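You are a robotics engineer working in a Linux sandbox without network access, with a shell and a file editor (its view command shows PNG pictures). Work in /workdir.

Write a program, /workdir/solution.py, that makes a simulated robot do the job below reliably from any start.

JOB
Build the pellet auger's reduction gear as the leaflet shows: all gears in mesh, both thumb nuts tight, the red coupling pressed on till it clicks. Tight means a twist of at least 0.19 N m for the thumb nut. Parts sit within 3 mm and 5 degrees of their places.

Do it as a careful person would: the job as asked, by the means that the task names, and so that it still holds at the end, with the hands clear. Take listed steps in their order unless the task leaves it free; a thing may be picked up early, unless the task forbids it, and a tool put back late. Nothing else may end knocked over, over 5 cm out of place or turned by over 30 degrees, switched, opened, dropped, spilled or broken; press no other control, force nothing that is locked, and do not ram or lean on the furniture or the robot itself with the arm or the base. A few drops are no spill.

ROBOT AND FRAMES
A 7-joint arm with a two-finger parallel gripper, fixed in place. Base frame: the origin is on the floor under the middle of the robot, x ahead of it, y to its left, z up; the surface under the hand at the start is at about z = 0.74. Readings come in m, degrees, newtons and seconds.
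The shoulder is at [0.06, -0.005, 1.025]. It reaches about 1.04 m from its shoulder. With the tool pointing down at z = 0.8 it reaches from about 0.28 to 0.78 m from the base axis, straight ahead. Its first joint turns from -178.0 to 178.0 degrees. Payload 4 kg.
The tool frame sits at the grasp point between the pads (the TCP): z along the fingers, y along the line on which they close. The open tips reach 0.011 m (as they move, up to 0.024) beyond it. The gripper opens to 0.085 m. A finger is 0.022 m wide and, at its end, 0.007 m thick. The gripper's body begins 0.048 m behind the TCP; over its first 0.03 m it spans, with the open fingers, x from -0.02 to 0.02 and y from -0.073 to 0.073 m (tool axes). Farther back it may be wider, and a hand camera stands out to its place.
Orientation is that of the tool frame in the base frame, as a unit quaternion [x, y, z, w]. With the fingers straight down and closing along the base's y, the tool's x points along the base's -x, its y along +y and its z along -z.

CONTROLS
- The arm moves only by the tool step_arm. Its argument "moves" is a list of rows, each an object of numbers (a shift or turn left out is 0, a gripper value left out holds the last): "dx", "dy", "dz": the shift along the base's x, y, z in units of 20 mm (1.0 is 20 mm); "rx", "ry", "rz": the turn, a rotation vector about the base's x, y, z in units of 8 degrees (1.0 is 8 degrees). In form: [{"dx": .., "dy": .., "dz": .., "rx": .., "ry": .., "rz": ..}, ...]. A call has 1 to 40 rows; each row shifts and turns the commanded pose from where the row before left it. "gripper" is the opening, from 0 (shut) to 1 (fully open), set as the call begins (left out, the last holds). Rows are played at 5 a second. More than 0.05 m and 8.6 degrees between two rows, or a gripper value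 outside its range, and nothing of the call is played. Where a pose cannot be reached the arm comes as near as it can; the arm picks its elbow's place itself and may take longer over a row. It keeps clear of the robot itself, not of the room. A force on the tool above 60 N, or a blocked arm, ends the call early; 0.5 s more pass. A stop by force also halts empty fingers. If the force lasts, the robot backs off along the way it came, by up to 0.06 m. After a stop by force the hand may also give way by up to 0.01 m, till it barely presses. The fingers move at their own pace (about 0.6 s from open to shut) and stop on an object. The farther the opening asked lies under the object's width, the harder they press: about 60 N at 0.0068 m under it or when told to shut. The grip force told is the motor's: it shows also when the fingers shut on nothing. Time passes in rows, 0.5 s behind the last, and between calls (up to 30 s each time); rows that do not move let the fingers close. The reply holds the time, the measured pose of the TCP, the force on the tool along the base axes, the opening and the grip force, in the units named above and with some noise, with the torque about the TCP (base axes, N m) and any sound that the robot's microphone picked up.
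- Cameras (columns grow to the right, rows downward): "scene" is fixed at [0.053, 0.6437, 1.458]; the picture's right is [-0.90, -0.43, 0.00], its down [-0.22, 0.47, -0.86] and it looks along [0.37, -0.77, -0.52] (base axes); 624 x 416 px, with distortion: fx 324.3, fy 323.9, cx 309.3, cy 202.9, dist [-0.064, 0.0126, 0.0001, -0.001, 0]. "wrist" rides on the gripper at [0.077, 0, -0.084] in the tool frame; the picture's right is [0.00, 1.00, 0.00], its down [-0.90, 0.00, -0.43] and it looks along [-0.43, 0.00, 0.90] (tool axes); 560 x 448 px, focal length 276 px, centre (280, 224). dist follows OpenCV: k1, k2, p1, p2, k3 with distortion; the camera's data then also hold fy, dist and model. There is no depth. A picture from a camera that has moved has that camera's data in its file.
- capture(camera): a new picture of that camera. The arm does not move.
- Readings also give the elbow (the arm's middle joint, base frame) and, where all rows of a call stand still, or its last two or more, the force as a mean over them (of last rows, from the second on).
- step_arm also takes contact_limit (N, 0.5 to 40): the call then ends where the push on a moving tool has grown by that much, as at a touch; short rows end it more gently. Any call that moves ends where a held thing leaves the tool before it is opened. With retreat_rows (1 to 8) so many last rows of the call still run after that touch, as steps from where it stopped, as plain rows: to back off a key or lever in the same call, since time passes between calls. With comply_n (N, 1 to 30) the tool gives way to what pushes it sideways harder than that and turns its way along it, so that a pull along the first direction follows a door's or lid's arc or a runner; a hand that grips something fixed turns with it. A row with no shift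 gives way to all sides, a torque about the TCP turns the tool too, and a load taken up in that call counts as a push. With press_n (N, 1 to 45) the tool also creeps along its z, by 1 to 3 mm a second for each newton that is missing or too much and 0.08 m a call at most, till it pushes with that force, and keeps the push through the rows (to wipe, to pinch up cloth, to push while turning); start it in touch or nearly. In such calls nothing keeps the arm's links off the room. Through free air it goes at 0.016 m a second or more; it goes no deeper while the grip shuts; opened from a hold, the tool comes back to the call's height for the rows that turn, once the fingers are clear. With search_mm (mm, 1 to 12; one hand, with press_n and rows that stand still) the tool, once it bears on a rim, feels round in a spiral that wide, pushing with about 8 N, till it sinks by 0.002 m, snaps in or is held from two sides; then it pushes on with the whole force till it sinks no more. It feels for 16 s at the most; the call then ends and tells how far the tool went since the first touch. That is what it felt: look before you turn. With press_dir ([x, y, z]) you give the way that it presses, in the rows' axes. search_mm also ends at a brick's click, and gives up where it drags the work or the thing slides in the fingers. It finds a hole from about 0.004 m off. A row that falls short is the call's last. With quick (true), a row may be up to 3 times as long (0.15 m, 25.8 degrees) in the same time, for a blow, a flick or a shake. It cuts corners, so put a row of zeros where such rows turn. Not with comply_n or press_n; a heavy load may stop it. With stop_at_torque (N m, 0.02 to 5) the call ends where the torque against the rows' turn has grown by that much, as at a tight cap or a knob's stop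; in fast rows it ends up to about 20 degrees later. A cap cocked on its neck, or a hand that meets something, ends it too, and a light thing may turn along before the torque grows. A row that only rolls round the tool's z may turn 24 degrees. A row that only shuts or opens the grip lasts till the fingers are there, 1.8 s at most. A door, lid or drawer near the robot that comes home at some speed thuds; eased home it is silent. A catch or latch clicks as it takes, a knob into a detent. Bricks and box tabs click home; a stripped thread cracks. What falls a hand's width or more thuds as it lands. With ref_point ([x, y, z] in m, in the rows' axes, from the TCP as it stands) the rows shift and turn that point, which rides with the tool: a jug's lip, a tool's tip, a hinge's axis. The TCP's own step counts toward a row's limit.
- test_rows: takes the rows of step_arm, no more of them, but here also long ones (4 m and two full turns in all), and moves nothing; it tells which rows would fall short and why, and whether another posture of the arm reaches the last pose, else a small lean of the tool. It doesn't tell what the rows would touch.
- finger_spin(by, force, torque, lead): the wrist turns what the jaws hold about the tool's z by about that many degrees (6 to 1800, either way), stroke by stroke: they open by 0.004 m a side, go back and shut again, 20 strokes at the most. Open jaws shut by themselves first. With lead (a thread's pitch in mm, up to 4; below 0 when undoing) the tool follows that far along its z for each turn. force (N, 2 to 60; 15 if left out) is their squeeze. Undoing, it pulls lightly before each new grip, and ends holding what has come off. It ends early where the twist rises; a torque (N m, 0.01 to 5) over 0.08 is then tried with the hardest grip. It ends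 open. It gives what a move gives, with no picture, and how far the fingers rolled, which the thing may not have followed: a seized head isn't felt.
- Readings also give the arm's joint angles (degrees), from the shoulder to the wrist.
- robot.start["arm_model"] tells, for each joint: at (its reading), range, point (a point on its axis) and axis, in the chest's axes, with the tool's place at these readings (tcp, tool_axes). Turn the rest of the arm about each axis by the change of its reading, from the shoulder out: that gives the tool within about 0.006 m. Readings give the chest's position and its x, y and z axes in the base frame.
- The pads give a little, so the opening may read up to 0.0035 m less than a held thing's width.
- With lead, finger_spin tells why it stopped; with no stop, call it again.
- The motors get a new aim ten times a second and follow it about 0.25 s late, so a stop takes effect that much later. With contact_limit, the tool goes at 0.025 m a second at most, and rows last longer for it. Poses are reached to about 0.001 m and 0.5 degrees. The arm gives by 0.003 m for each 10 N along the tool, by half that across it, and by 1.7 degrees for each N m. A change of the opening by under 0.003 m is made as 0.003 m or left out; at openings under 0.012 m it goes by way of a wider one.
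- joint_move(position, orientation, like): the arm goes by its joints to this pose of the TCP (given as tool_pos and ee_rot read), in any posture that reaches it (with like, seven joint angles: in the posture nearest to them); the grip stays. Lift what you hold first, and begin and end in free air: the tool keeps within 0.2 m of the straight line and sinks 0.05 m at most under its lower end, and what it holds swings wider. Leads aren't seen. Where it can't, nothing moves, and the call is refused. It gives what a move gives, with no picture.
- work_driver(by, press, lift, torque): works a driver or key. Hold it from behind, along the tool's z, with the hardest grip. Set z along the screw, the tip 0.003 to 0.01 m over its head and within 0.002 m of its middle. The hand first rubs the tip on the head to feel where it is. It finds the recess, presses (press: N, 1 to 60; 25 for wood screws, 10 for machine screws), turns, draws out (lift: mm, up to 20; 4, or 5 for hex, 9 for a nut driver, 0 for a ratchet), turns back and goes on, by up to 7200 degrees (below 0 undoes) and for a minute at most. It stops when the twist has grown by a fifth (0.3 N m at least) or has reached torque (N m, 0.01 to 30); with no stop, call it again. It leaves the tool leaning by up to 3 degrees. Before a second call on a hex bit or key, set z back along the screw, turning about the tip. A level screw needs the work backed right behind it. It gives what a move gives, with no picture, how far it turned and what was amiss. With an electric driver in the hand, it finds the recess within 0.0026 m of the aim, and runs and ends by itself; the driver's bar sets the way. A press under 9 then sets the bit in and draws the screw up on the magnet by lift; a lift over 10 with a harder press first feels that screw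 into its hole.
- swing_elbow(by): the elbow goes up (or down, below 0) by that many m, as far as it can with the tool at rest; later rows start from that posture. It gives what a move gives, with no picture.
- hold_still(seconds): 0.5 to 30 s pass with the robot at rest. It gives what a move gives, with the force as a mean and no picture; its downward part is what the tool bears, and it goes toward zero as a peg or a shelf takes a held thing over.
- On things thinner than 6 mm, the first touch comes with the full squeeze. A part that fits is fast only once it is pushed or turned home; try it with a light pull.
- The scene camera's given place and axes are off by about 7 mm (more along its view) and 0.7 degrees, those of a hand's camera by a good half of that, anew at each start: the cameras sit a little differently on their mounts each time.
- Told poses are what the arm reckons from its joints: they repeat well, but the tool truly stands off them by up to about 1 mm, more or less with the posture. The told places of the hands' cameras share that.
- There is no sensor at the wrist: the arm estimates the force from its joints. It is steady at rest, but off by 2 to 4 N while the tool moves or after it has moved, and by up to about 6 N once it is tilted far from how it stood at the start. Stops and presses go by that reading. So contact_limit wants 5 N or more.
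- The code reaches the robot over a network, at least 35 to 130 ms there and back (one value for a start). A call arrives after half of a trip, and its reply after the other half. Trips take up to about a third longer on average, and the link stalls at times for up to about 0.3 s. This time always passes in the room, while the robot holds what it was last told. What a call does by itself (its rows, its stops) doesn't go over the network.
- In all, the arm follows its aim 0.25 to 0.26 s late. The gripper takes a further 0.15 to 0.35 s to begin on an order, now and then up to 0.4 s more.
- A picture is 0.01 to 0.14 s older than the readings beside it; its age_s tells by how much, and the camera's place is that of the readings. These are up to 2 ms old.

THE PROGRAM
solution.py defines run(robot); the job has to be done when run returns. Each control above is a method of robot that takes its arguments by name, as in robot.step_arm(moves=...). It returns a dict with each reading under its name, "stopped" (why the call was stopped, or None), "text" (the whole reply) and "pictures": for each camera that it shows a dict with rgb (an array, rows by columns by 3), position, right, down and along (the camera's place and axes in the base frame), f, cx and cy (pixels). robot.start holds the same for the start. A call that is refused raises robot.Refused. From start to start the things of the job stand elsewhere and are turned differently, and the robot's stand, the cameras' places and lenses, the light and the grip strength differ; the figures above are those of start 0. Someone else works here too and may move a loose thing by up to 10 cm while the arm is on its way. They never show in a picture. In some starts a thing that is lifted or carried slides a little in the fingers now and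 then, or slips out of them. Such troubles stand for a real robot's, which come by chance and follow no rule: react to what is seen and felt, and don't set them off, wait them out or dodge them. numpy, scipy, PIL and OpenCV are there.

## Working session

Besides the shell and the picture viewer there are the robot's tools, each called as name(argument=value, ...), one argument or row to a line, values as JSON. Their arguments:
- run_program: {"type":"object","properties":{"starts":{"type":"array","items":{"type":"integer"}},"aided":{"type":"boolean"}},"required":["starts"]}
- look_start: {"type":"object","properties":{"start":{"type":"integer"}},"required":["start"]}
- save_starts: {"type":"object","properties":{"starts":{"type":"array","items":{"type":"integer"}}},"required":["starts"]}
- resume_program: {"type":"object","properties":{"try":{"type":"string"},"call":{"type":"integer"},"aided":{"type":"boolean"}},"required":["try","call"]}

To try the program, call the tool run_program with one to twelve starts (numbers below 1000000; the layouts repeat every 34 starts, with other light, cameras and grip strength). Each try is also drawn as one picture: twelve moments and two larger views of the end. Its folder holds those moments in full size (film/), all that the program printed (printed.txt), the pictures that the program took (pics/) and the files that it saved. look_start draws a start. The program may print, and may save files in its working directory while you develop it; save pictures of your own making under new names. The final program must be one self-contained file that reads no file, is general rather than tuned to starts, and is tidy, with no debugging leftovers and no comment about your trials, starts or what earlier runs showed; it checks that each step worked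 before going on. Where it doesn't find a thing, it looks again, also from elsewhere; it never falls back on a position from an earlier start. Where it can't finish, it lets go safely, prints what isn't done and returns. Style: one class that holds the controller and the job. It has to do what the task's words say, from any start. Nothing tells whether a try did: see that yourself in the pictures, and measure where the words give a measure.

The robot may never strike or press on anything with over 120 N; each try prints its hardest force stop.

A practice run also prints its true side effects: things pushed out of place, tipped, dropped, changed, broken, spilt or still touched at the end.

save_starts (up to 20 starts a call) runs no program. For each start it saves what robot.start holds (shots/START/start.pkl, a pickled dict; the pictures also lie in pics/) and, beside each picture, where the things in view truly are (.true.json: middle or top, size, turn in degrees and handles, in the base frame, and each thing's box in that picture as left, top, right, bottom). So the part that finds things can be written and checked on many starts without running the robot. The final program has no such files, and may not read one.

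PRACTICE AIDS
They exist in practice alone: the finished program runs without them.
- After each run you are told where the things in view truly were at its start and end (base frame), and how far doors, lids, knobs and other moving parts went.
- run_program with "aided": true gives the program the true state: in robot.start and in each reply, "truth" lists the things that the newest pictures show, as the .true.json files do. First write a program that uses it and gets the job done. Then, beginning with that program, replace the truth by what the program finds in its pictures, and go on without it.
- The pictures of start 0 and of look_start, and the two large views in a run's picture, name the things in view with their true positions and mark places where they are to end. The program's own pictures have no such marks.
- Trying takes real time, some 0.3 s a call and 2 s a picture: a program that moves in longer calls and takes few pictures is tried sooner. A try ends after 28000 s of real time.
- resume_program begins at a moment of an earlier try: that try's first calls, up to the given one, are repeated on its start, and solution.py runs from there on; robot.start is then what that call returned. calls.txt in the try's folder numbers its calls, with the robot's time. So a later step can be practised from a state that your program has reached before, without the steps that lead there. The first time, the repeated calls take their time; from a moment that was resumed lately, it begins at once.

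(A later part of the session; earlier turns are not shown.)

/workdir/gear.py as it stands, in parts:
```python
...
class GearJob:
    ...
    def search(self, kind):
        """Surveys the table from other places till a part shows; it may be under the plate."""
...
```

run_program(
  starts=[55,58,54,36,62,50,67,46,69,71,73,76],
  aided=true,
)

```text
start 55: the program ran to its end; ended at 1440 s after 796 calls; force stops 1, the hardest at 91 N; side effects: none; picture: runs/026_start55/film.png
truly, at the start (base frame, m): gear base middle [0.465, 0.368, 0.779], turned -43.0 degrees; sealed bearing middle [0.365, 0.749, 0.744], turned -94.0 degrees; sealed bearing middle [0.062, 0.556, 0.744], turned -143.0 degrees; axle pin middle [0.306, 0.5, 0.78], turned -45.0 degrees; double gear middle [0.392, 0.27, 0.764], turned -83.0 degrees; short spacer middle [0.145, 0.6, 0.758], turned 35.0 degrees; long spacer middle [0.532, 0.494, 0.76], turned -112.0 degrees; sealed bearing middle [0.84, 0.079, 0.744], turned -60.0 degrees; sealed bearing middle [0.609, 0.0, 0.756], turned -7.0 degrees; axle pin middle [0.607, 0.191, 0.78], turned -46.0 degrees; double gear middle [0.713, 0.191, 0.765], turned 132.0 degrees; short spacer middle [0.782, 0.405, 0.746], turned -11.0 degrees; long spacer middle [0.711, -0.027, 0.76], turned -36.0 degrees; brass gear wheel middle [0.623, 0.366, 0.778], turned 49.0 degrees; motor pinion middle [0.528, 0.01, 0.775], turned 52.0 degrees; bearing plate middle [0.405, 0.267, 0.745], turned 145.0 degrees
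truly, at the end (base frame, m): gear base middle [0.465, 0.368, 0.779], turned -43.0 degrees; sealed bearing middle [0.423, 0.408, 0.806], turned 115.0 degrees; double gear middle [0.451, 0.381, 0.769], turned -134.0 degrees; long spacer middle [0.385, 0.443, 0.776], turned -81.0 degrees; sealed bearing middle [0.507, 0.329, 0.806], turned -38.0 degrees; sealed bearing middle [0.507, 0.329, 0.755], turned -5.0 degrees; double gear middle [0.479, 0.355, 0.782], turned 119.0 degrees; long spacer middle [0.545, 0.293, 0.776], turned -3.0 degrees; brass gear wheel middle [0.423, 0.408, 0.789], turned 58.0 degrees; motor pinion middle [0.507, 0.329, 0.786], turned 84.0 degrees; bearing plate middle [0.465, 0.368, 0.802], turned 137.0 degrees; thumb nut middle [0.385, 0.443, 0.815], turned 151.0 degrees; thumb nut middle [0.545, 0.293, 0.815], turned -62.0 degrees; drive coupling middle [0.168, 0.364, 0.752], turned 25.0 degrees; parts board middle [0.251, 0.555, 0.754], turned -45.0 degrees
Step 17: the nut slipped from the fingers.
Step 17: the nut slipped from the fingers.
Step 17: the nut slipped from the fingers.
Step 18: the arm fell short of a pose.
Step 18: joint_move was refused: it found no way there; nothing moved.
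Step 18: joint_move was refused: it found no way there; nothing moved.
Step 18: joint_move was refused: it found no way there; nothing moved.
Step 18: joint_move was refused: it found no way there; nothing moved.
Step 18: joint_move was refused: it found no way there; nothing moved.
Step 18: joint_move was refused: it found no way there; nothing moved.
Step 18: joint_move was refused: it found no way there; nothing moved.
Step 18: joint_move was refused: it found no way there; nothing moved.
Step 18: joint_move was refused: it found no way there; nothing moved.
Not fitted: coupling.
sim 1440 real 4860 cpu 51 MB 443

start 58: the program ran to its end; ended at 1491 s after 764 calls; force stops 0; side effects: none; picture: runs/026_start58/film.png
truly, at the start (base frame, m): gear base middle [0.491, -0.148, 0.779], turned -75.0 degrees; sealed bearing middle [0.372, -0.255, 0.744], turned -12.0 degrees; axle pin middle [0.47, 0.087, 0.78], turned -90.0 degrees; double gear middle [0.376, 0.054, 0.765], turned -171.0 degrees; short spacer middle [0.671, 0.008, 0.746], turned 76.0 degrees; long spacer middle [0.659, -0.075, 0.76], turned -10.0 degrees; sealed bearing middle [0.612, -0.171, 0.744], turned 89.0 degrees; axle pin middle [0.47, -0.347, 0.78], turned -90.0 degrees; double gear middle [0.269, -0.237, 0.753], turned -131.0 degrees; long spacer middle [0.303, -0.435, 0.76], turned -58.0 degrees; brass gear wheel middle [0.428, 0.341, 0.778], turned 30.0 degrees; motor pinion middle [0.604, -0.417, 0.787], turned -114.0 degrees; bearing plate middle [0.281, -0.076, 0.751], turned -91.0 degrees; thumb nut middle [0.299, 0.192, 0.748], turned -92.0 degrees; thumb nut middle [0.401, -0.432, 0.76], turned -123.0 degrees; drive coupling middle [0.281, 0.131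, 0.752], turned 31.0 degrees
truly, at the end (base frame, m): gear base middle [0.491, -0.148, 0.779], turned -76.0 degrees; sealed bearing middle [0.506, -0.204, 0.806], turned -63.0 degrees; axle pin middle [0.496, -0.167, 0.774], turned -122.0 degrees; double gear middle [0.486, -0.13, 0.769], turned 127.0 degrees; long spacer middle [0.464, -0.042, 0.776], turned -16.0 degrees; sealed bearing middle [0.477, -0.093, 0.806], turned -58.0 degrees; axle pin middle [0.486, -0.13, 0.774], turned -59.0 degrees; double gear middle [0.496, -0.167, 0.782], turned -111.0 degrees; brass gear wheel middle [0.477, -0.093, 0.789], turned -25.0 degrees; motor pinion middle [0.506, -0.204, 0.786], turned -89.0 degrees; bearing plate middle [0.491, -0.149, 0.802], turned -76.0 degrees; thumb nut middle [0.518, -0.255, 0.815], turned -164.0 degrees; thumb nut middle [0.463, -0.042, 0.815], turned -99.0 degrees; drive coupling middle [0.477, -0.093, 0.825], turned -14.0 degrees; parts board middle [0.47, 0.165, 0.754], turned -90.0 degrees; leaflet middle [0.82, -0.202, 0.873], turned -87.0 degrees
Step 17: the nut does not come tight.
The reduction gear is built.
sim 1491 real 5248 cpu 60 MB 443

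start 54: the program ran to its end; ended at 1486 s after 807 calls; force stops 0; side effects: none; picture: runs/026_start54/film.png
truly, at the start (base frame, m): gear base middle [0.558, 0.474, 0.779], turned -54.0 degrees; sealed bearing middle [0.322, 0.691, 0.756], turned -42.0 degrees; sealed bearing middle [0.3, 0.618, 0.756], turned 152.0 degrees; axle pin middle [0.315, 0.519, 0.78], turned -42.0 degrees; double gear middle [0.35, 0.468, 0.753], turned 145.0 degrees; short spacer middle [0.443, 0.657, 0.746], turned 134.0 degrees; long spacer middle [0.322, 0.403, 0.76], turned -168.0 degrees; sealed bearing middle [0.505, 0.354, 0.744], turned -129.0 degrees; sealed bearing middle [0.538, 0.235, 0.744], turned 58.0 degrees; axle pin middle [0.633, 0.197, 0.78], turned -55.0 degrees; double gear middle [0.783, 0.265, 0.753], turned -21.0 degrees; short spacer middle [0.611, 0.057, 0.758], turned 139.0 degrees; long spacer middle [0.719, 0.174, 0.772], turned -10.0 degrees; brass gear wheel middle [0.344, 0.317, 0.788], turned 133.0 degrees; motor pinion middle [0.459, 0.306, 0.775], turned -85.0 degrees; bearing plate middle [0.379, 0.291, 0.745], turned -33.0 degrees
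truly, at the end (base frame, m): gear base middle [0.558, 0.475, 0.779], turned -54.0 degrees; sealed bearing middle [0.593, 0.429, 0.806], turned 173.0 degrees; sealed bearing middle [0.525, 0.521, 0.807], turned 127.0 degrees; double gear middle [0.547, 0.49, 0.769], turned 180.0 degrees; long spacer middle [0.493, 0.563, 0.776], turned -162.0 degrees; double gear middle [0.57, 0.459, 0.782], turned 32.0 degrees; brass gear wheel middle [0.525, 0.521, 0.789], turned 143.0 degrees; motor pinion middle [0.593, 0.428, 0.786], turned -99.0 degrees; bearing plate middle [0.559, 0.475, 0.802], turned 126.0 degrees; thumb nut middle [0.493, 0.563, 0.815], turned -35.0 degrees; thumb nut middle [0.624, 0.386, 0.815], turned 24.0 degrees; drive coupling middle [0.525, 0.521, 0.825], turned -56.0 degrees; parts board middle [0.257, 0.572, 0.754], turned -42.0 degrees
Step 3: the bearing is no longer where it was.
The reduction gear is built.
sim 1486 real 5761 cpu 38 MB 435

start 36: the program ran to its end; ended at 898 s after 584 calls; force stops 0; side effects: auger pinion is still touched; picture: runs/026_start36/film.png
truly, at the start (base frame, m): gear base middle [0.535, 0.096, 0.779], turned -92.0 degrees; sealed bearing middle [0.421, 0.025, 0.752], turned 124.0 degrees; sealed bearing middle [0.457, 0.268, 0.756], turned 50.0 degrees; axle pin middle [0.52, 0.287, 0.78], turned -90.0 degrees; double gear middle [0.451, 0.531, 0.753], turned -28.0 degrees; short spacer middle [0.627, 0.188, 0.746], turned -19.0 degrees; long spacer middle [0.407, 0.255, 0.772], turned -123.0 degrees; sealed bearing middle [0.373, 0.137, 0.754], turned 131.0 degrees; sealed bearing middle [0.348, -0.095, 0.744], turned 168.0 degrees; axle pin middle [0.509, -0.193,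 0.78], turned -89.0 degrees; double gear middle [0.649, 0.035, 0.753], turned -42.0 degrees; short spacer middle [0.597, -0.106, 0.746], turned -64.0 degrees; long spacer middle [0.522, -0.395, 0.76], turned -9.0 degrees; brass gear wheel middle [0.336, 0.414, 0.778], turned 143.0 degrees; motor pinion middle [0.489, -0.422, 0.753], turned -177.0 degrees; bearing plate middle [0.395, 0.07, 0.745], turned -90.0 degrees
truly, at the end (base frame, m): gear base middle [0.535, 0.096, 0.779], turned -92.0 degrees; sealed bearing middle [0.42, 0.026, 0.753], turned 117.0 degrees; sealed bearing middle [0.533, 0.039, 0.755], turned 83.0 degrees; axle pin middle [0.535, 0.116, 0.774], turned -111.0 degrees; double gear middle [0.535, 0.078, 0.782], turned -8.0 degrees; long spacer middle [0.538, 0.207, 0.776], turned -109.0 degrees; sealed bearing middle [0.348, -0.095, 0.744], turned 168.0 degrees; axle pin middle [0.534, 0.077, 0.774], turned -46.0 degrees; double gear middle [0.535, 0.116, 0.769], turned 10.0 degrees; short spacer middle [0.535, 0.116, 0.789], turned -58.0 degrees; long spacer middle [0.531, -0.014, 0.776], turned 16.0 degrees; brass gear wheel middle [0.537, 0.154, 0.789], turned 92.0 degrees; motor pinion middle [0.528, 0.038, 0.791], turned 102.0 degrees; bearing plate middle [0.39, 0.069, 0.745], turned -93.0 degrees; thumb nut middle [0.355, 0.236, 0.748], turned -151.0 degrees; thumb nut middle [0.444, -0.075, 0.748], turned 78.0 degrees
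Step 3: the fingers did not close on the bearing.
Step 4: the bearing is no longer where it was.
Step 4: the bearing is no longer where it was.
Step 4: the bearing is no longer where it was.
Step 12: the pinion slipped from the fingers.
Step 12: the pinion does not sit in its place.
Step 12: the arm fell short of a pose.
Step 12: the arm fell short of a pose.
Step 12: the arm fell short of a pose.
Step 12: the arm fell short of a pose.
Step 12: the arm fell short of a pose.
Step 12: the arm fell short of a pose.
Step 12: the arm fell short of a pose.
Step 12: the arm fell short of a pose.
While clearing the hand: the arm fell short of a pose.
While clearing the hand: the arm fell short of a pose.
While clearing the hand: the arm fell short of a pose.
Not fitted: pinion, plate, bearing, bearing, nut, nut, coupling.
sim 898 real 1677 cpu 88 MB 444

start 62: the program ran to its end; ended at 1460 s after 750 calls; force stops 0; side effects: none; picture: runs/026_start62/film.png
truly, at the start (base frame, m): gear base middle [0.468, 0.443, 0.779], turned -173.0 degrees; sealed bearing middle [0.288, 0.394, 0.752], turned -46.0 degrees; sealed bearing middle [0.376, 0.564, 0.744], turned -70.0 degrees; axle pin middle [0.216, 0.599, 0.78], turned -56.0 degrees; double gear middle [0.031, 0.587, 0.753], turned -180.0 degrees; short spacer middle [0.388, 0.637, 0.746], turned 99.0 degrees; long spacer middle [0.137, 0.618, 0.772], turned 164.0 degrees; sealed bearing middle [0.707, 0.128, 0.751], turned -3.0 degrees; sealed bearing middle [0.719, 0.184, 0.756], turned 24.0 degrees; axle pin middle [0.551, 0.255, 0.78], turned -37.0 degrees; double gear middle [0.636, 0.235, 0.765], turned -115.0 degrees; short spacer middle [0.749, 0.104, 0.746], turned -125.0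 degrees; long spacer middle [0.792, 0.323, 0.76], turned 48.0 degrees; brass gear wheel middle [0.128, 0.819, 0.777], turned -80.0 degrees; motor pinion middle [0.489, 0.169, 0.787], turned -110.0 degrees; bearing plate middle [0.283, 0.355, 0.745], turned -55.0 degrees
truly, at the end (base frame, m): gear base middle [0.468, 0.444, 0.779], turned -173.0 degrees; axle pin middle [0.449, 0.441, 0.774], turned -82.0 degrees; double gear middle [0.448, 0.441, 0.782], turned 144.0 degrees; sealed bearing middle [0.411, 0.437, 0.806], turned 49.0 degrees; double gear middle [0.487, 0.446, 0.769], turned -99.0 degrees; brass gear wheel middle [0.525, 0.451, 0.789], turned -164.0 degrees; motor pinion middle [0.411, 0.436, 0.786], turned -70.0 degrees; bearing plate middle [0.468, 0.444, 0.802], turned -173.0 degrees; thumb nut middle [0.359, 0.429, 0.815], turned -51.0 degrees; thumb nut middle [0.577, 0.458, 0.815], turned 85.0 degrees; drive coupling middle [0.525, 0.451, 0.825], turned -123.0 degrees; parts board middle [0.613, 0.209, 0.754], turned -37.0 degrees
Step 17: the nut does not come tight.
The reduction gear is built.
sim 1460 real 5026 cpu 50 MB 444

start 50: the program ran to its end; ended at 2308 s after 1456 calls; force stops 0; side effects: none; picture: runs/026_start50/film.png
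truly, at the start (base frame, m): gear base middle [0.371, 0.373, 0.779], turned 137.0 degrees; sealed bearing middle [0.38, 0.193, 0.744], turned -102.0 degrees; sealed bearing middle [0.288, 0.194, 0.744], turned 82.0 degrees; double gear middle [0.39, 0.589, 0.753], turned 37.0 degrees; short spacer middle [0.191, 0.477, 0.758], turned -159.0 degrees; long spacer middle [0.324, 0.319, 0.76], turned -91.0 degrees; sealed bearing middle [0.453, 0.168, 0.744], turned -81.0 degrees; sealed bearing middle [0.379, 0.085, 0.744], turned -50.0 degrees; axle pin middle [0.562, 0.146, 0.78], turned -43.0 degrees; double gear middle [0.584, 0.205, 0.765], turned 24.0 degrees; short spacer middle [0.494, 0.247, 0.746], turned 45.0 degrees; long spacer middle [0.462, 0.004, 0.749], turned -46.0 degrees; brass gear wheel middle [0.267, 0.286, 0.778], turned -77.0 degrees; motor pinion middle [0.738, 0.034, 0.775], turned -8.0 degrees; bearing plate middle [0.466, 0.417, 0.745], turned 139.0 degrees; thumb nut middle [0.106, 0.677, 0.748], turned -169.0 degrees
truly, at the end (base frame, m): gear base middle [0.371, 0.373, 0.779], turned 137.0 degrees; sealed bearing middle [0.329, 0.412, 0.755], turned -92.0 degrees; double gear middle [0.385, 0.359, 0.769], turned -13.0 degrees; long spacer middle [0.451, 0.297, 0.776], turned -121.0 degrees; sealed bearing middle [0.453, 0.168, 0.744], turned -81.0 degrees; sealed bearing middle [0.379, 0.085, 0.744], turned -50.0 degrees; double gear middle [0.357, 0.386, 0.782], turned 115.0 degrees; long spacer middle [0.291, 0.449, 0.776], turned 7.0 degrees; brass gear wheel middle [0.413, 0.334, 0.789], turned -93.0 degrees; motor pinion middle [0.33, 0.415, 0.786], turned 54.0 degrees; bearing plate middle [0.354, 0.333, 0.792], turned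 -83.0 degrees; thumb nut middle [0.106, 0.677, 0.748], turned -169.0 degrees; thumb nut middle [0.703, 0.299, 0.748], turned 17.0 degrees; drive coupling middle [0.071, 0.411, 0.752], turned -123.0 degrees; parts board middle [0.619, 0.093, 0.754], turned -43.0 degrees
Step 4: the fingers did not close on the bearing.
Step 4: the fingers did not close on the bearing.
Step 4: the fingers did not close on the bearing.
Step 4: the fingers did not close on the bearing.
Step 4: the fingers did not close on the bearing.
Step 4: the fingers did not close on the bearing.
Step 13: the plate slipped from the fingers.
Step 13: no plate is in sight.
Step 13: no plate is in sight.
Step 13: no plate is in sight.
dev cap
sim 2297 real 3350 cpu 187 MB 444

start 67: the program ran to its end; ended at 1862 s after 1085 calls; force stops 0; side effects: none; picture: runs/026_start67/film.png
truly, at the start (base frame, m): gear base middle [0.496, 0.373, 0.779], turned 49.0 degrees; sealed bearing middle [0.328, 0.698, 0.756], turned 128.0 degrees; sealed bearing middle [0.204, 0.467, 0.756], turned -129.0 degrees; double gear middle [0.374, 0.487, 0.753], turned 157.0 degrees; short spacer middle [0.26, 0.484, 0.747], turned 61.0 degrees; long spacer middle [0.411, 0.547, 0.76], turned 52.0 degrees; sealed bearing middle [0.248, 0.302, 0.744], turned 117.0 degrees; sealed bearing middle [0.645, 0.382, 0.752], turned 57.0 degrees; axle pin middle [0.576, 0.258, 0.78], turned -45.0 degrees; double gear middle [0.574, 0.039, 0.753], turned -170.0 degrees; short spacer middle [0.694, 0.038, 0.746], turned -150.0 degrees; long spacer middle [0.677, -0.008, 0.76], turned -102.0 degrees; brass gear wheel middle [0.073, 0.5, 0.777], turned -76.0 degrees; motor pinion middle [0.354, 0.156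, 0.775], turned -166.0 degrees; bearing plate middle [0.377, 0.427, 0.745], turned -140.0 degrees; thumb nut middle [0.278, 0.732, 0.76], turned -176.0 degrees
truly, at the end (base frame, m): gear base middle [0.496, 0.373, 0.779], turned 49.0 degrees; sealed bearing middle [0.534, 0.417, 0.806], turned -154.0 degrees; axle pin middle [0.508, 0.388, 0.774], turned -71.0 degrees; double gear middle [0.483, 0.359, 0.769], turned 112.0 degrees; axle pin middle [0.483, 0.359, 0.774], turned -65.0 degrees; double gear middle [0.508, 0.388, 0.782], turned -138.0 degrees; brass gear wheel middle [0.459, 0.331, 0.789], turned -2.0 degrees; bearing plate middle [0.496, 0.374, 0.802], turned -131.0 degrees; thumb nut middle [0.568, 0.456, 0.815], turned 169.0 degrees; thumb nut middle [0.424, 0.29, 0.815], turned 118.0 degrees; drive coupling middle [0.459, 0.331, 0.825], turned 82.0 degrees; parts board middle [0.63, 0.202, 0.754], turned -45.0 degrees
Step 5: the fingers did not close on the short spacer.
Step 5: the short spacer slipped from the fingers.
Step 8: the fingers did not close on the short spacer.
Step 8: the short spacer does not sit in its place.
Step 14: the fingers did not close on the bearing.
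Step 16: the nut is no longer where it was.
The reduction gear is built.
sim 1862 real 5781 cpu 94 MB 444

start 46: the program ran to its end; ended at 1461 s after 707 calls; force stops 0; side effects: none; picture: runs/026_start46/film.png
truly, at the start (base frame, m): gear base middle [0.495, 0.02, 0.779], turned -90.0 degrees; sealed bearing middle [0.583, -0.079, 0.744], turned -82.0 degrees; sealed bearing middle [0.348, 0.51, 0.744], turned -29.0 degrees; axle pin middle [0.47, 0.237, 0.78], turned -90.0 degrees; double gear middle [0.304, 0.134, 0.758], turned -82.0 degrees; short spacer middle [0.598, 0.351, 0.758], turned 116.0 degrees; long spacer middle [0.397, 0.381, 0.772], turned 173.0 degrees; sealed bearing middle [0.413, 0.08, 0.744], turned -57.0 degrees; sealed bearing middle [0.676, -0.274, 0.744], turned -141.0 degrees; axle pin middle [0.455, -0.177, 0.78], turned -87.0 degrees; double gear middle [0.585, -0.163, 0.765], turned -76.0 degrees; short spacer middle [0.359, -0.226, 0.758], turned -43.0 degrees; long spacer middle [0.422, -0.197, 0.772], turned -135.0 degrees; brass gear wheel middle [0.541, 0.186, 0.781], turned 49.0 degrees; motor pinion middle [0.483, -0.429, 0.775], turned -44.0 degrees; bearing plate middle [0.34, 0.043, 0.745], turned -89.0 degrees
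truly, at the end (base frame, m): gear base middle [0.495, 0.02, 0.779], turned -90.0 degrees; sealed bearing middle [0.496, -0.037, 0.806], turned -89.0 degrees; double gear middle [0.495, 0.039, 0.769], turned -35.0 degrees; long spacer middle [0.495, -0.09, 0.776], turned 96.0 degrees; sealed bearing middle [0.496, 0.077, 0.806], turned -90.0 degrees; axle pin middle [0.495, 0.039, 0.774], turned -68.0 degrees; double gear middle [0.495, 0.001, 0.782], turned 0.0 degrees; brass gear wheel middle [0.496, 0.077, 0.789], turned 168.0 degrees; motor pinion middle [0.496, -0.037, 0.786], turned -12.0 degrees; bearing plate middle [0.496, 0.02, 0.802], turned -90.0 degrees; thumb nut middle [0.495, 0.13, 0.815], turned 49.0 degrees; thumb nut middle [0.495, -0.09, 0.815], turned -105.0 degrees; drive coupling middle [0.496, 0.077, 0.825], turned 75.0 degrees; leaflet middle [0.786, 0.038, 0.873], turned -81.0 degrees; parts board middle [0.47, 0.315, 0.754], turned -90.0 degrees; parts board middle [0.459, -0.255, 0.754], turned -87.0 degrees
Step 7: the double gear does not go in.
The reduction gear is built.
sim 1461 real 5401 cpu 46 MB 444

start 69: the program ran to its end; ended at 1567 s after 813 calls; force stops 1, the hardest at 60 N; side effects: none; picture: runs/026_start69/film.png
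truly, at the start (base frame, m): gear base middle [0.489, 0.482, 0.779], turned -23.0 degrees; sealed bearing middle [0.343, 0.238, 0.751], turned -59.0 degrees; sealed bearing middle [0.108, 0.778, 0.744], turned 103.0 degrees; axle pin middle [0.266, 0.555, 0.78], turned -48.0 degrees; double gear middle [0.41, 0.313, 0.753], turned -36.0 degrees; short spacer middle [0.289, 0.413, 0.746], turned 57.0 degrees; long spacer middle [0.322, 0.48, 0.76], turned -159.0 degrees; sealed bearing middle [0.306, 0.188, 0.744], turned -116.0 degrees; sealed bearing middle [0.49, 0.276, 0.744], turned -148.0 degrees; axle pin middle [0.64, 0.221, 0.78], turned -56.0 degrees; double gear middle [0.764, 0.093, 0.765], turned 169.0 degrees; short spacer middle [0.582, 0.106, 0.758], turned -125.0 degrees; long spacer middle [0.468, 0.077, 0.76], turned 47.0 degrees; brass gear wheel middle [0.053, 0.498, 0.778], turned -136.0 degrees; motor pinion middle [0.632, -0.009, 0.787], turned -122.0 degrees; bearing plate middle [0.342, 0.279, 0.745], turned -45.0 degrees
truly, at the end (base frame, m): gear base middle [0.489, 0.482, 0.779], turned -23.0 degrees; sealed bearing middle [0.542, 0.46, 0.806], turned 20.0 degrees; double gear middle [0.472, 0.49, 0.769], turned -56.0 degrees; double gear middle [0.507, 0.475, 0.782], turned -176.0 degrees; brass gear wheel middle [0.437, 0.505, 0.789], turned -171.0 degrees; motor pinion middle [0.542, 0.459, 0.786], turned -74.0 degrees; bearing plate middle [0.49, 0.482, 0.802], turned 157.0 degrees; thumb nut middle [0.388, 0.526, 0.815], turned -89.0 degrees; thumb nut middle [0.591, 0.439, 0.815], turned 149.0 degrees; drive coupling middle [0.437, 0.505, 0.825], turned -97.0 degrees; parts board middle [0.214, 0.614, 0.754], turned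 -48.0 degrees
Step 17: the nut does not come tight.
The reduction gear is built.
sim 1567 real 5644 cpu 45 MB 443

start 71: the program ran to its end; ended at 1679 s after 912 calls; force stops 0; side effects: none; picture: runs/026_start71/film.png
truly, at the start (base frame, m): gear base middle [0.436, 0.412, 0.779], turned 126.0 degrees; sealed bearing middle [0.345, 0.15, 0.744], turned 66.0 degrees; axle pin middle [0.235, 0.5, 0.78], turned -45.0 degrees; double gear middle [0.261, 0.741, 0.753], turned -167.0 degrees; long spacer middle [0.16, 0.763, 0.76], turned 76.0 degrees; sealed bearing middle [0.335, 0.344, 0.744], turned 82.0 degrees; sealed bearing middle [0.232, 0.248, 0.744], turned 114.0 degrees; axle pin middle [0.528, 0.121, 0.78], turned -36.0 degrees; double gear middle [0.67, -0.035, 0.753], turned -174.0 degrees; short spacer middle [0.576, 0.261, 0.747], turned 42.0 degrees; long spacer middle [0.593, 0.048, 0.772], turned -68.0 degrees; brass gear wheel middle [0.0, 0.594, 0.778], turned -143.0 degrees; motor pinion middle [0.508, 0.473, 0.775], turned 63.0 degrees; bearing plate middle [0.335, 0.246, 0.745], turned -44.0 degrees; thumb nut middle [0.116, 0.569, 0.76], turned 55.0 degrees; thumb nut middle [0.448, 0.21, 0.748], turned 69.0 degrees
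truly, at the end (base frame, m): gear base middle [0.436, 0.412, 0.779], turned 126.0 degrees; sealed bearing middle [0.471, 0.367, 0.806], turned 72.0 degrees; sealed bearing middle [0.403, 0.459, 0.806], turned -109.0 degrees; axle pin middle [0.448, 0.397, 0.774], turned -70.0 degrees; double gear middle [0.447, 0.397, 0.769], turned 112.0 degrees; long spacer middle [0.371, 0.501, 0.776], turned 41.0 degrees; axle pin middle [0.425, 0.428, 0.774], turned 21.0 degrees; double gear middle [0.425, 0.428, 0.782], turned -75.0 degrees; long spacer middle [0.502, 0.324, 0.776], turned -43.0 degrees; brass gear wheel middle [0.471, 0.367, 0.789], turned 162.0 degrees; motor pinion middle [0.403, 0.46, 0.786], turned 65.0 degrees; bearing plate middle [0.437, 0.413, 0.802], turned -53.0 degrees; thumb nut middle [0.371, 0.501, 0.815], turned -6.0 degrees; thumb nut middle [0.502, 0.324, 0.815], turned 58.0 degrees; drive coupling middle [0.471, 0.367, 0.825], turned 13.0 degrees; parts board middle [0.591, 0.075, 0.754], turned -36.0 degrees
Step 3: the fingers did not close on the bearing.
Step 5: the short spacer cannot be gripped in a way that fits.
The reduction gear is built.
sim 1679 real 5584 cpu 64 MB 444

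start 73: the program ran to its end; ended at 1528 s after 846 calls; force stops 0; side effects: none; picture: runs/026_start73/film.png
truly, at the start (base frame, m): gear base middle [0.407, 0.478, 0.779], turned 111.0 degrees; sealed bearing middle [0.018, 0.72, 0.744], turned 129.0 degrees; sealed bearing middle [0.225, 0.468, 0.751], turned 93.0 degrees; axle pin middle [0.235, 0.571, 0.78], turned -45.0 degrees; double gear middle [0.259, 0.343, 0.764], turned 84.0 degrees; short spacer middle [0.293, 0.431, 0.746], turned 44.0 degrees; long spacer middle [0.233, 0.793, 0.76], turned 130.0 degrees; sealed bearing middle [0.28, 0.239, 0.752], turned 116.0 degrees; sealed bearing middle [0.459, 0.283, 0.744], turned 127.0 degrees; axle pin middle [0.533, 0.236, 0.78], turned -38.0 degrees; double gear middle [0.326, 0.318, 0.753], turned -139.0 degrees; short spacer middle [0.653, 0.085, 0.758], turned -12.0 degrees; long spacer middle [0.493, 0.335, 0.76], turned -138.0 degrees; brass gear wheel middle [0.156, 0.644, 0.789], turned 85.0 degrees; motor pinion middle [0.736, 0.306, 0.775], turned -121.0 degrees; bearing plate middle [0.266, 0.345, 0.745], turned -68.0 degrees
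truly, at the end (base frame, m): gear base middle [0.407, 0.478, 0.779], turned 111.0 degrees; sealed bearing middle [0.387, 0.532, 0.806], turned 106.0 degrees; axle pin middle [0.414, 0.46, 0.774], turned -28.0 degrees; double gear middle [0.4, 0.496, 0.782], turned 90.0 degrees; sealed bearing middle [0.428, 0.425, 0.806], turned 158.0 degrees; axle pin middle [0.401, 0.496, 0.774], turned -19.0 degrees; double gear middle [0.415, 0.461, 0.769], turned -65.0 degrees; brass gear wheel middle [0.429, 0.425, 0.789], turned -4.0 degrees; bearing plate middle [0.408, 0.479, 0.802], turned -69.0 degrees; thumb nut middle [0.447, 0.376, 0.815], turned 54.0 degrees; thumb nut middle [0.368, 0.581, 0.815], turned 125.0 degrees; drive coupling middle [0.429, 0.425, 0.825], turned -155.0 degrees; parts board middle [0.594, 0.187, 0.754], turned -38.0 degrees; parts board middle [0.18, 0.626, 0.754], turned -45.0 degrees; leaflet middle [0.661, 0.584, 0.873], turned -48.0 degrees
Step 3: the fingers did not close on the bearing.
Step 3: the bearing slipped from the fingers.
Step 3: the bearing slipped from the fingers.
Step 3: the fingers did not close on the bearing.
Step 3: the fingers did not close on the bearing.
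The reduction gear is built.
sim 1528 real 5545 cpu 55 MB 443

start 76: the program ran to its end; ended at 1445 s after 774 calls; force stops 0; side effects: none; picture: runs/026_start76/film.png
truly, at the start (base frame, m): gear base middle [0.682, 0.059, 0.779], turned -90.0 degrees; sealed bearing middle [0.644, 0.422, 0.756], turned -131.0 degrees; sealed bearing middle [0.461, 0.069, 0.744], turned -142.0 degrees; axle pin middle [0.581, 0.333, 0.78], turned -90.0 degrees; double gear middle [0.495, 0.544, 0.753], turned -91.0 degrees; short spacer middle [0.763, 0.134, 0.746], turned -82.0 degrees; long spacer middle [0.573, 0.066, 0.76], turned -55.0 degrees; sealed bearing middle [0.702, -0.31, 0.756], turned -98.0 degrees; sealed bearing middle [0.434, -0.311, 0.754], turned -180.0 degrees; axle pin middle [0.658, -0.139, 0.78], turned -91.0 degrees; double gear middle [0.784, -0.302, 0.765], turned -85.0 degrees; short spacer middle [0.596, -0.266, 0.758], turned -168.0 degrees; long spacer middle [0.724, -0.239, 0.772], turned 157.0 degrees; brass gear wheel middle [0.757, 0.438, 0.777], turned -68.0 degrees; motor pinion middle [0.574, -0.377, 0.775], turned -12.0 degrees; bearing plate middle [0.442, -0.214, 0.745], turned 85.0 degrees
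truly, at the end (base frame, m): gear base middle [0.683, 0.059, 0.779], turned -90.0 degrees; double gear middle [0.683, 0.04, 0.782], turned -93.0 degrees; sealed bearing middle [0.683, 0.002, 0.806], turned -73.0 degrees; double gear middle [0.683, 0.078, 0.769], turned 4.0 degrees; long spacer middle [0.683, -0.051, 0.776], turned 180.0 degrees; brass gear wheel middle [0.683, 0.117, 0.789], turned -88.0 degrees; bearing plate middle [0.683, 0.06, 0.802], turned -90.0 degrees; thumb nut middle [0.682, 0.169, 0.815], turned 73.0 degrees; thumb nut middle [0.683, -0.051, 0.815], turned 6.0 degrees; drive coupling middle [0.683, 0.117, 0.825], turned -157.0 degrees; parts board middle [0.657, -0.217, 0.754], turned -91.0 degrees; parts board middle [0.581, 0.411, 0.754], turned -90.0 degrees
The reduction gear is built.
sim 1445 real 5604 cpu 48 MB 444
```

```bash
cd /workdir; cat tr.sh; for s in 58 62 69 76; do echo == $s; grep -h "finge by" runs/026_start$s/trace.txt | sed 's/by: 1800, force: 15, torque: 0.28, lead: 1.25//; s/F\[[^]]*\]//; s/q\[[^]]*\]//' | cut -c1-220; done
```

```text
#!/bin/bash
# tr.sh RUN START [from to] : compact trace
f=$(ls -d /workdir/runs/$(printf %03d $((10#$1)))_start$2)/trace.txt
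awk -v a=${3:-0} -v b=${4:-99999} '$1>=a && $1<=b' $f | grep -v "look v" | sed -E 's/ q\[[-0-9 ]+\] / /; s/step_ moves: /m/; s/stopped in row ([0-9]+): the force on the tool changed by as much as was asked.*/TOUCH\1/; s/contact_limit/cl/; s/gripper/g/; s/\[ +/[/g; s/ +\]/]/g; s/([0-9.]) +([-0-9])/\1 \2/g; s/([^0-9])0\.([0-9])/\1.\2/g' | cut -c1-${W:-260}
== 58
1029.0    .654 finge  p[ 0.4636 -0.0417  0.8462]  w0.038  fingers rolled: 940.0 | strokes: 6
1100.9    .655 finge  p[ 0.463  -0.0419  0.8443]  w0.038  fingers rolled: 900.0 | strokes: 6
1140.3    .656 finge  p[ 0.4627 -0.0423  0.8439]  w0.038  fingers rolled: 322.0 | strokes: 4 | stopped: the twist at the wrist rose to the torque asked for
1152.3    .657 finge  p[ 0.4627 -0.042   0.8441]  w0.038  fingers rolled: 2.0 | strokes: 2 | stopped: the twist at the wrist rose to the torque asked for
1254.2    .685 finge  p[ 0.5182 -0.2552  0.8479]  w0.0384  fingers rolled: 920.0 | strokes: 6
1308.6    .686 finge  p[ 0.5175 -0.2549  0.8514]  w0.0  fingers rolled: 424.0 | strokes: 4 | stopped: the grip shut on nothing
1310.6    .687 finge  p[ 0.5176 -0.2549  0.8514]  w0.0  fingers rolled: 0.0 | strokes: 0 | stopped: the jaws are shut, and hold nothing
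1312.7    .688 finge  p[ 0.5176 -0.2549  0.8514]  w0.0  fingers rolled: 0.0 | strokes: 0 | stopped: the jaws are shut, and hold nothing
1314.7    .689 finge  p[ 0.5175 -0.2549  0.8514]  w0.0  fingers rolled: 0.0 | strokes: 0 | stopped: the jaws are shut, and hold nothing
1316.8    .690 finge  p[ 0.5175 -0.2549  0.8514]  w0.0  fingers rolled: 0.0 | strokes: 0 | stopped: the jaws are shut, and hold nothing
1318.8    .691 finge  p[ 0.5176 -0.2549  0.8514]  w0.0  fingers rolled: 0.0 | strokes: 0 | stopped: the jaws are shut, and hold nothing
1320.8    .692 finge  p[ 0.5175 -0.2549  0.8514]  w0.0  fingers rolled: 0.0 | strokes: 0 | stopped: the jaws are shut, and hold nothing
1407.5    .706 finge  p[ 0.518  -0.2549  0.8431]  w0.0393  fingers rolled: 812.0 | strokes: 7 | stopped: the twist at the wrist rose to the torque asked for
1419.3    .707 finge  p[ 0.5182 -0.2546  0.8432]  w0.038  fingers rolled: 1.0 | strokes: 2 | stopped: the twist at the wrist rose to the torque asked for
== 62
 991.1    .640 finge  p[0.5774 0.4574 0.8457]  w0.0387  stops so far: 1 | fingers rolled: 880.0 | strokes: 6
1063.1    .641 finge  p[0.5777 0.4577 0.8427]  w0.0387  stops so far: 1 | fingers rolled: 900.0 | strokes: 6
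1114.0    .642 finge  p[0.5771 0.4568 0.8423]  w0.0392  stops so far: 1 | fingers rolled: 399.0 | strokes: 5 | stopped: the twist at the wrist rose to the torque asked for
1126.1    .643 finge  p[0.5771 0.4568 0.8425]  w0.0381  stops so far: 1 | fingers rolled: 0.0 | strokes: 2 | stopped: the twist at the wrist rose to the torque asked for
1223.5    .671 finge  p[0.3591 0.4293 0.8468]  w0.0385  stops so far: 1 | fingers rolled: 920.0 | strokes: 6
1295.6    .672 finge  p[0.3596 0.4297 0.8458]  w0.0385  stops so far: 1 | fingers rolled: 900.0 | strokes: 6
1337.8    .673 finge  p[0.3596 0.4296 0.8489]  w0.0  stops so far: 1 | fingers rolled: 270.0 | strokes: 3 | stopped: the grip shut on nothing
1339.9    .674 finge  p[0.3596 0.4296 0.8489]  w0.0  stops so far: 1 | fingers rolled: 0.0 | strokes: 0 | stopped: the jaws are shut, and hold nothing
1342.0    .675 finge  p[0.3596 0.4296 0.8489]  w0.0  stops so far: 1 | fingers rolled: 0.0 | strokes: 0 | stopped: the jaws are shut, and hold nothing
1344.1    .676 finge  p[0.3596 0.4296 0.8489]  w0.0  stops so far: 1 | fingers rolled: 0.0 | strokes: 0 | stopped: the jaws are shut, and hold nothing
1346.2    .677 finge  p[0.3596 0.4296 0.8489]  w0.0  stops so far: 1 | fingers rolled: 0.0 | strokes: 0 | stopped: the jaws are shut, and hold nothing
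1348.3    .678 finge  p[0.3596 0.4296 0.8489]  w0.0  stops so far: 1 | fingers rolled: 0.0 | strokes: 0 | stopped: the jaws are shut, and hold nothing
1371.8    .687 finge  p[0.3591 0.4296 0.8389]  w0.0381  stops so far: 1 | fingers rolled: 71.0 | strokes: 3 | stopped: the twist at the wrist rose to the torque asked for
1383.3    .688 finge  p[0.3591 0.4297 0.839 ]  w0.0381  stops so far: 1 | fingers rolled: 1.0 | strokes: 2 | stopped: the twist at the wrist rose to the torque asked for
== 69
1057.2    .681 finge  p[0.3879 0.5248 0.8443]  w0.0384  stops so far: 3 | fingers rolled: 890.0 | strokes: 6
1116.3    .682 finge  p[0.3882 0.5258 0.8429]  w0.0381  stops so far: 3 | fingers rolled: 720.0 | strokes: 5
1179.0    .683 finge  p[0.3888 0.5257 0.8404]  w0.0381  stops so far: 3 | fingers rolled: 553.0 | strokes: 6 | stopped: the twist at the wrist rose to the torque asked for
1190.4    .684 finge  p[0.3887 0.5256 0.8405]  w0.0381  stops so far: 3 | fingers rolled: 0.0 | strokes: 2 | stopped: the twist at the wrist rose to the torque asked for
1319.7    .732 finge  p[0.5904 0.439  0.8484]  w0.0384  stops so far: 3 | fingers rolled: 880.0 | strokes: 6
1336.4    .733 finge  p[0.591  0.4395 0.8521]  w0.0  stops so far: 3 | fingers rolled: 0.0 | strokes: 0 | stopped: the grip shut on nothing
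1338.5    .734 finge  p[0.591  0.4397 0.8521]  w0.0  stops so far: 3 | fingers rolled: 0.0 | strokes: 0 | stopped: the jaws are shut, and hold nothing
1340.6    .735 finge  p[0.591  0.4397 0.8521]  w0.0  stops so far: 3 | fingers rolled: 0.0 | strokes: 0 | stopped: the jaws are shut, and hold nothing
1342.8    .736 finge  p[0.5911 0.4397 0.8521]  w0.0  stops so far: 3 | fingers rolled: 0.0 | strokes: 0 | stopped: the jaws are shut, and hold nothing
1344.9    .737 finge  p[0.5911 0.4397 0.8521]  w0.0  stops so far: 3 | fingers rolled: 0.0 | strokes: 0 | stopped: the jaws are shut, and hold nothing
1347.0    .738 finge  p[0.5911 0.4397 0.8521]  w0.0  stops so far: 3 | fingers rolled: 0.0 | strokes: 0 | stopped: the jaws are shut, and hold nothing
1349.2    .739 finge  p[0.5911 0.4397 0.8521]  w0.0  stops so far: 3 | fingers rolled: 0.0 | strokes: 0 | stopped: the jaws are shut, and hold nothing
1429.9    .753 finge  p[0.5911 0.4392 0.8412]  w0.0384  stops so far: 3 | fingers rolled: 820.0 | strokes: 6
1483.0    .754 finge  p[0.5905 0.4388 0.8396]  w0.0393  stops so far: 3 | fingers rolled: 476.0 | strokes: 5 | stopped: the twist at the wrist rose to the torque asked for
1494.6    .755 finge  p[0.5901 0.4391 0.8393]  w0.0381  stops so far: 3 | fingers rolled: 2.0 | strokes: 2 | stopped: the twist at the wrist rose to the torque asked for
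== 76
1004.4    .667 finge  p[0.6817 0.1694 0.8444]  w0.038  fingers rolled: 900.0 | strokes: 6
1077.1    .668 finge  p[0.6816 0.1693 0.8424]  w0.038  fingers rolled: 890.0 | strokes: 6
1126.2    .669 finge  p[0.6812 0.1692 0.8413]  w0.038  fingers rolled: 373.0 | strokes: 5 | stopped: the twist at the wrist rose to the torque asked for
1138.0    .670 finge  p[0.681  0.1692 0.8414]  w0.038  fingers rolled: 1.0 | strokes: 2 | stopped: the twist at the wrist rose to the torque asked for
1234.0    .698 finge  p[ 0.6825 -0.0506  0.8447]  w0.0384  fingers rolled: 910.0 | strokes: 6
1306.3    .699 finge  p[ 0.6826 -0.0505  0.8419]  w0.038  fingers rolled: 890.0 | strokes: 6
1346.5    .700 finge  p[ 0.6829 -0.0494  0.8411]  w0.038  fingers rolled: 331.0 | strokes: 4 | stopped: the twist at the wrist rose to the torque asked for
1358.0    .701 finge  p[ 0.6832 -0.0494  0.8413]  w0.038  fingers rolled: 1.0 | strokes: 2 | stopped: the twist at the wrist rose to the torque asked for
```

```bash
cd /workdir && grep -nE "attempt <|!!|plan +->|inspect ->|set_down ->" runs/026_start50/trace.txt | sed -n 7,60p | cut -c1-250
```

```text
165: 195.3 attempt <bearing -57.5 11> 0
172: 200.9  inspect -> <bearing [0.3796 0.1922 0.7411] t0 m0.63 q2.23>
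173: 200.9  plan  -> <plan c1.65 skew0 tilt0 held[-0.  -0.  27.1] w26 lift2.0 q[120.  -0.  24.  -2.] goal[0.4131 0.331  0.751 ] gt0 q[ 97.   0.  39. -42.]>
227: 259.1 attempt <bearing 57.5 11> 0
234: 265.3  inspect -> <bearing [0.2878 0.1931 0.7424] t0 m0.62 q2.22>
235: 265.3  plan  -> <plan c1.64 skew0 tilt0 held[-0.  -0.  27.1] w26 lift2.0 q[133.  -0.  15.   4.] goal[0.3292 0.412  0.751 ] gt0 q[96.  0. 40. 34.]>
243: 273.4   !! the fingers did not close on the bearing
244: 273.4 attempt <bearing 57.5 11> 1
267: 293.4  inspect -> <bearing [0.2873 0.1934 0.7423] t0 m0.61 q2.20>
268: 293.4  plan  -> <plan c1.69 skew0 tilt0 held[ 0.   0.  27.1] w26 lift2.0 q[133.  -0.  15. -26.] goal[0.3301 0.4113 0.751 ] gt0 q[ 96.   0.  40. -55.]>
276: 301.5   !! the fingers did not close on the bearing
277: 301.5 attempt <bearing 57.5 11> 2
300: 321.4  inspect -> <bearing [0.2871 0.1911 0.7416] t0 m0.62 q2.20>
301: 321.4  plan  -> <plan c1.73 skew0 tilt0 held[-0.   0.  27.1] w26 lift2.0 q[134.  -0.  14.  34.] goal[0.33   0.4111 0.751 ] gt0 q[96.  0. 40. 65.]>
309: 329.6   !! the fingers did not close on the bearing
310: 329.6 attempt <bearing 57.5 11> 3
332: 349.4  inspect -> <bearing [0.2876 0.1918 0.7427] t0 m0.62 q2.21>
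333: 349.4  plan  -> <plan c1.84 skew0 tilt0 held[ 0.  -0.  27.1] w26 lift2.0 q[134.  -0.  15. -56.] goal[0.33   0.4111 0.751 ] gt0 q[ 96.   0.  40. -85.]>
341: 358.2   !! the fingers did not close on the bearing
342: 358.2 attempt <bearing 57.5 11> 4
365: 378.2  inspect -> <bearing [0.2875 0.1922 0.7421] t0 m0.63 q2.23>
366: 378.2  plan  -> <plan c1.90 skew0 tilt0 held[ 0.   0.  27.1] w26 lift2.0 q[134.  -0.  15.  64.] goal[0.33   0.4113 0.751 ] gt0 q[96.  0. 40. 95.]>
374: 387.3   !! the fingers did not close on the bearing
375: 387.3 attempt <bearing 57.5 11> 5
398: 407.0  inspect -> <bearing [0.3122 0.1991 0.7423] t0 m0.61 q2.20>
399: 407.0  plan  -> <plan c1.91 skew0 tilt0 held[-0.   0.  27.1] w26 lift2.0 q[129.  -0.  18.   6.] goal[0.3301 0.4112 0.751 ] gt0 q[  96.    0.   40. -115.]>
407: 414.8   !! the fingers did not close on the bearing
408: 414.8 attempt <bearing 57.5 11> 6
431: 433.5  inspect -> <bearing [0.3375 0.1752 0.741 ] t0 m0.65 q2.21>
432: 433.5  plan  -> <plan c1.96 skew0 tilt0 held[ 0.  -0.  27.1] w26 lift2.0 q[128.  -0.  18.  -3.] goal[0.33   0.4114 0.751 ] gt0 q[ 96.   0.  40. 125.]>
487: 494.7 attempt <short spacer 19.2 16> 0
494: 502.7  inspect -> <short spacer [0.4937 0.246  0.7423] t0 m0.59 q1.95>
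495: 502.7  plan  -> <plan c0.15 skew0 tilt0 held[-0.   0.  25.5] w15 lift0.0 q[ 95.  -0.  40. -15.] goal[0.3565 0.3843 0.756 ] gt0 q[97.  0. 40. 39.]>
531: 529.3 attempt <wheel -57.5 10.5> 0
538: 535.1  inspect -> <wheel [0.2674 0.2845 0.7421] t0 m0.70 q2.11>
539: 535.1  plan  -> <plan c0.00 skew0 tilt0 held[ 0.   0.  73.5] w10 lift0.0 q[122.  -0.  30.   5.] goal[0.4133 0.331  0.7505] gt0 q[96.  0. 46.  3.]>
575: 557.8 attempt <double gear -19.2 16> 0
582: 563.6  inspect -> <double gear [0.3905 0.5867 0.7413] t0 m0.56 q1.64>
583: 563.6  plan  -> <plan c0.22 skew0 tilt0 held[ 0.   0.  35.1] w58 lift0.0 q[45. -0. 69. -1.] goal[0.3843 0.3587 0.756 ] gt0 q[ 97.   0.  41. -62.]>
622: 593.4 attempt <short spacer -19.2 43> 0
629: 599.6  inspect -> <short spacer [0.1918 0.4755 0.7545] t0 m0.64 q2.20>
630: 599.6  plan  -> <plan c0.16 skew0 tilt0 held[-0.  -0.  25.5] w15 lift0.0 q[95. -0. 41.  0.] goal[0.3838 0.359  0.783 ] gt0 q[96.  0. 43. 43.]>
682: 649.2 attempt <double gear 19.2 29> 0
689: 655.2  inspect -> <double gear [0.5836 0.2036 0.7539] t0 m0.55 q1.73>
690: 655.2  plan  -> <plan c0.17 skew0 tilt0 held[-0.  -0.  35.1] w58 lift0.0 q[80. -0. 51. -6.] goal[0.3575 0.3838 0.769 ] gt0 q[96.  0. 43. 39.]>
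749: 708.7 attempt <long spacer -111 16> 0
756: 714.0  inspect -> <long spacer [0.3246 0.3179 0.7426] t0 m0.74 q2.49>
757: 714.0  plan  -> <plan c0.01 skew0 tilt0 held[ 0.   0.  40.4] w18 lift0.0 q[112.  -0.  31.  -5.] goal[0.4521 0.2947 0.756 ] gt0 q[ 96.   0.  42. -21.]>
795: 743.3 attempt <long spacer 111 16> 0
802: 749.7  inspect -> <long spacer [0.4757 0.0175 0.7513] t90 m0.62 q2.31>
803: 749.7  plan  -> <plan c2.17 skew20 tilt70 held[ 2.4 -0.  40.5] w18 lift0.0 q[132.  85. -71.  26.] goal[0.2895 0.449  0.756 ] gt0 q[63. -0. 79. -1.]>
847: 809.7 attempt <pinion 57.5 11.5> 0
854: 817.4  inspect -> <pinion [0.7365 0.0328 0.7429] t0 m0.60 q1.72>
855: 817.4  plan  -> <plan c0.01 skew0 tilt0 held[-0.  -0.  70.5] w10 lift0.0 q[44.  0. 73. -6.] goal[0.33   0.4104 0.7515] gt0 q[94.  0. 46.  5.]>
```

```bash
cd /workdir && cat > tmp/zb.py <<'E'
import re,sys,glob,numpy as np
np.set_printoptions(precision=1,suppress=True,linewidth=170)
for d in sorted(glob.glob('/workdir/runs/02[46]_start*')):
    t=open(d+'/trace.txt').read(); Z=[]
    for k,p in re.findall(r'inspect -> <([a-z ]+) \[([^]]*)\] t0 ',t):
        if k in('pin','plate'): continue
        z=float(p.split()[2]); f=min((.74,.752),key=lambda f:abs(z-f)); Z.append((z-f)*1e3)
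    m=np.array(re.search(r'mount \[([^]]*)\]',t).group(1).split(),float)*1e3
    print(d[-11:],'z bias %.1f sd %.1f'%(np.median(Z),np.std(Z)),'mount',m, re.findall(r'check_base \[v\d+\] -> \w+ <base [^>]*m([\d.]+)>',t)[:6])
E
python3 tmp/zb.py
```

```text
/024_start0 z bias 0.2 sd 0.6 mount [ 1.3 -1.6 -7.  -8.2  7.8 -8.3] ['0.61', '0.61', '0.67', '0.60', '0.60', '0.63']
024_start13 z bias 0.2 sd 1.0 mount [-2.7 -3.3  1.8 -6.7  0.6 -3.3] ['0.54', '0.52', '0.64', '0.59', '0.57', '0.63']
024_start21 z bias 0.6 sd 0.3 mount [ 1.9 -3.  -1.7 -7.9  4.9  4.1] ['0.57', '0.56', '0.63', '0.55', '0.52', '0.62']
024_start24 z bias nan sd nan mount [-4.4  0.6 -1.7 -4.2  1.7 -1.8] []
/024_start4 z bias 0.8 sd 0.8 mount [ 0.3  1.8 -5.4 -2.5  2.8 -0.5] ['0.64', '0.59', '0.71', '0.57', '0.56', '0.69']
/024_start6 z bias 0.7 sd 0.8 mount [ 4.  -0.3 -7.4  4.8  1.4 -1.3] ['0.47', '0.48', '0.57', '0.45', '0.47', '0.51']
/024_start9 z bias 0.2 sd 0.7 mount [ 0.8 -1.8  1.4 -2.2  0.5  0.4] ['0.64', '0.62', '0.67', '0.62', '0.59', '0.67']
026_start36 z bias 0.9 sd 1.2 mount [ 0.8  2.  -9.2  3.1 -0.9  8.5] ['0.63', '0.60', '0.67', '0.62', '0.63', '0.66']
026_start46 z bias 0.6 sd 0.7 mount [ 0.9  3.9 -8.3 -4.5  1.1 -1.4] ['0.57', '0.54', '0.63', '0.53', '0.50', '0.62']
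026_start50 z bias 2.3 sd 0.6 mount [ 1.5  1.7  4.2  5.9 -1.4  3.4] ['0.58', '0.52', '0.62', '0.62', '0.51', '0.64']
026_start54 z bias 0.9 sd 1.0 mount [ 2.4  0.9 -7.4  3.5 -2.9 -2.6] ['0.53', '0.47', '0.62', '0.62', '0.54', '0.48']
026_start55 z bias 0.7 sd 0.8 mount [-1.7 -3.3 -0.2  0.3 -2.7 -5.6] ['0.47', '0.46', '0.57', '0.48', '0.45', '0.55']
026_start58 z bias 1.0 sd 0.4 mount [ 1.8 -1.  -1.3 -0.7  1.8 -7.9] ['0.66', '0.68', '0.68', '0.66', '0.62', '0.69']
026_start62 z bias 0.4 sd 0.4 mount [-2.1 -2.1 -5.5 -1.4 -7.6  0.2] ['0.58', '0.56', '0.65', '0.64', '0.60', '0.70']
026_start67 z bias 0.2 sd 0.7 mount [ 0.5  0.8 -5.7  5.8  3.3 -4.7] ['0.73', '0.75', '0.75', '0.64', '0.59', '0.69']
026_start69 z bias 0.7 sd 0.6 mount [-2.1  0.3 -6.  -9.2 -0.3 -4.6] ['0.66', '0.62', '0.70', '0.61', '0.58', '0.66']
026_start71 z bias 0.5 sd 0.9 mount [ 0.3  4.   5.3 -4.   8.1 -1. ] ['0.55', '0.50', '0.59', '0.52', '0.54', '0.62']
026_start73 z bias 0.7 sd 0.5 mount [ 0.5 -3.   2.7  4.9 -2.  -2.8] ['0.67', '0.64', '0.68', '0.64', '0.63', '0.71']
026_start76 z bias 0.8 sd 0.6 mount [ 2.3  2.9 -6.7 -0.3 -6.6  5.2] ['0.51', '0.51', '0.59', '0.49', '0.44', '0.57']
numpy/_core/fromnumeric.py:3860: RuntimeWarning: Mean of empty slice.
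  return _methods._mean(a, axis=axis, dtype=dtype,
numpy/_core/_methods.py:144: RuntimeWarning: invalid value encountered in scalar divide
  ret = ret.dtype.type(ret / rcount)
numpy/_core/_methods.py:222: RuntimeWarning: Degrees of freedom <= 0 for slice
  ret = _var(a, axis=axis, dtype=dtype, out=out, ddof=ddof,
numpy/_core/_methods.py:180: RuntimeWarning: invalid value encountered in divide
  arrmean = um.true_divide(arrmean, div, out=arrmean,
numpy/_core/_methods.py:214: RuntimeWarning: invalid value encountered in scalar divide
  ret = ret.dtype.type(ret / rcount)
```

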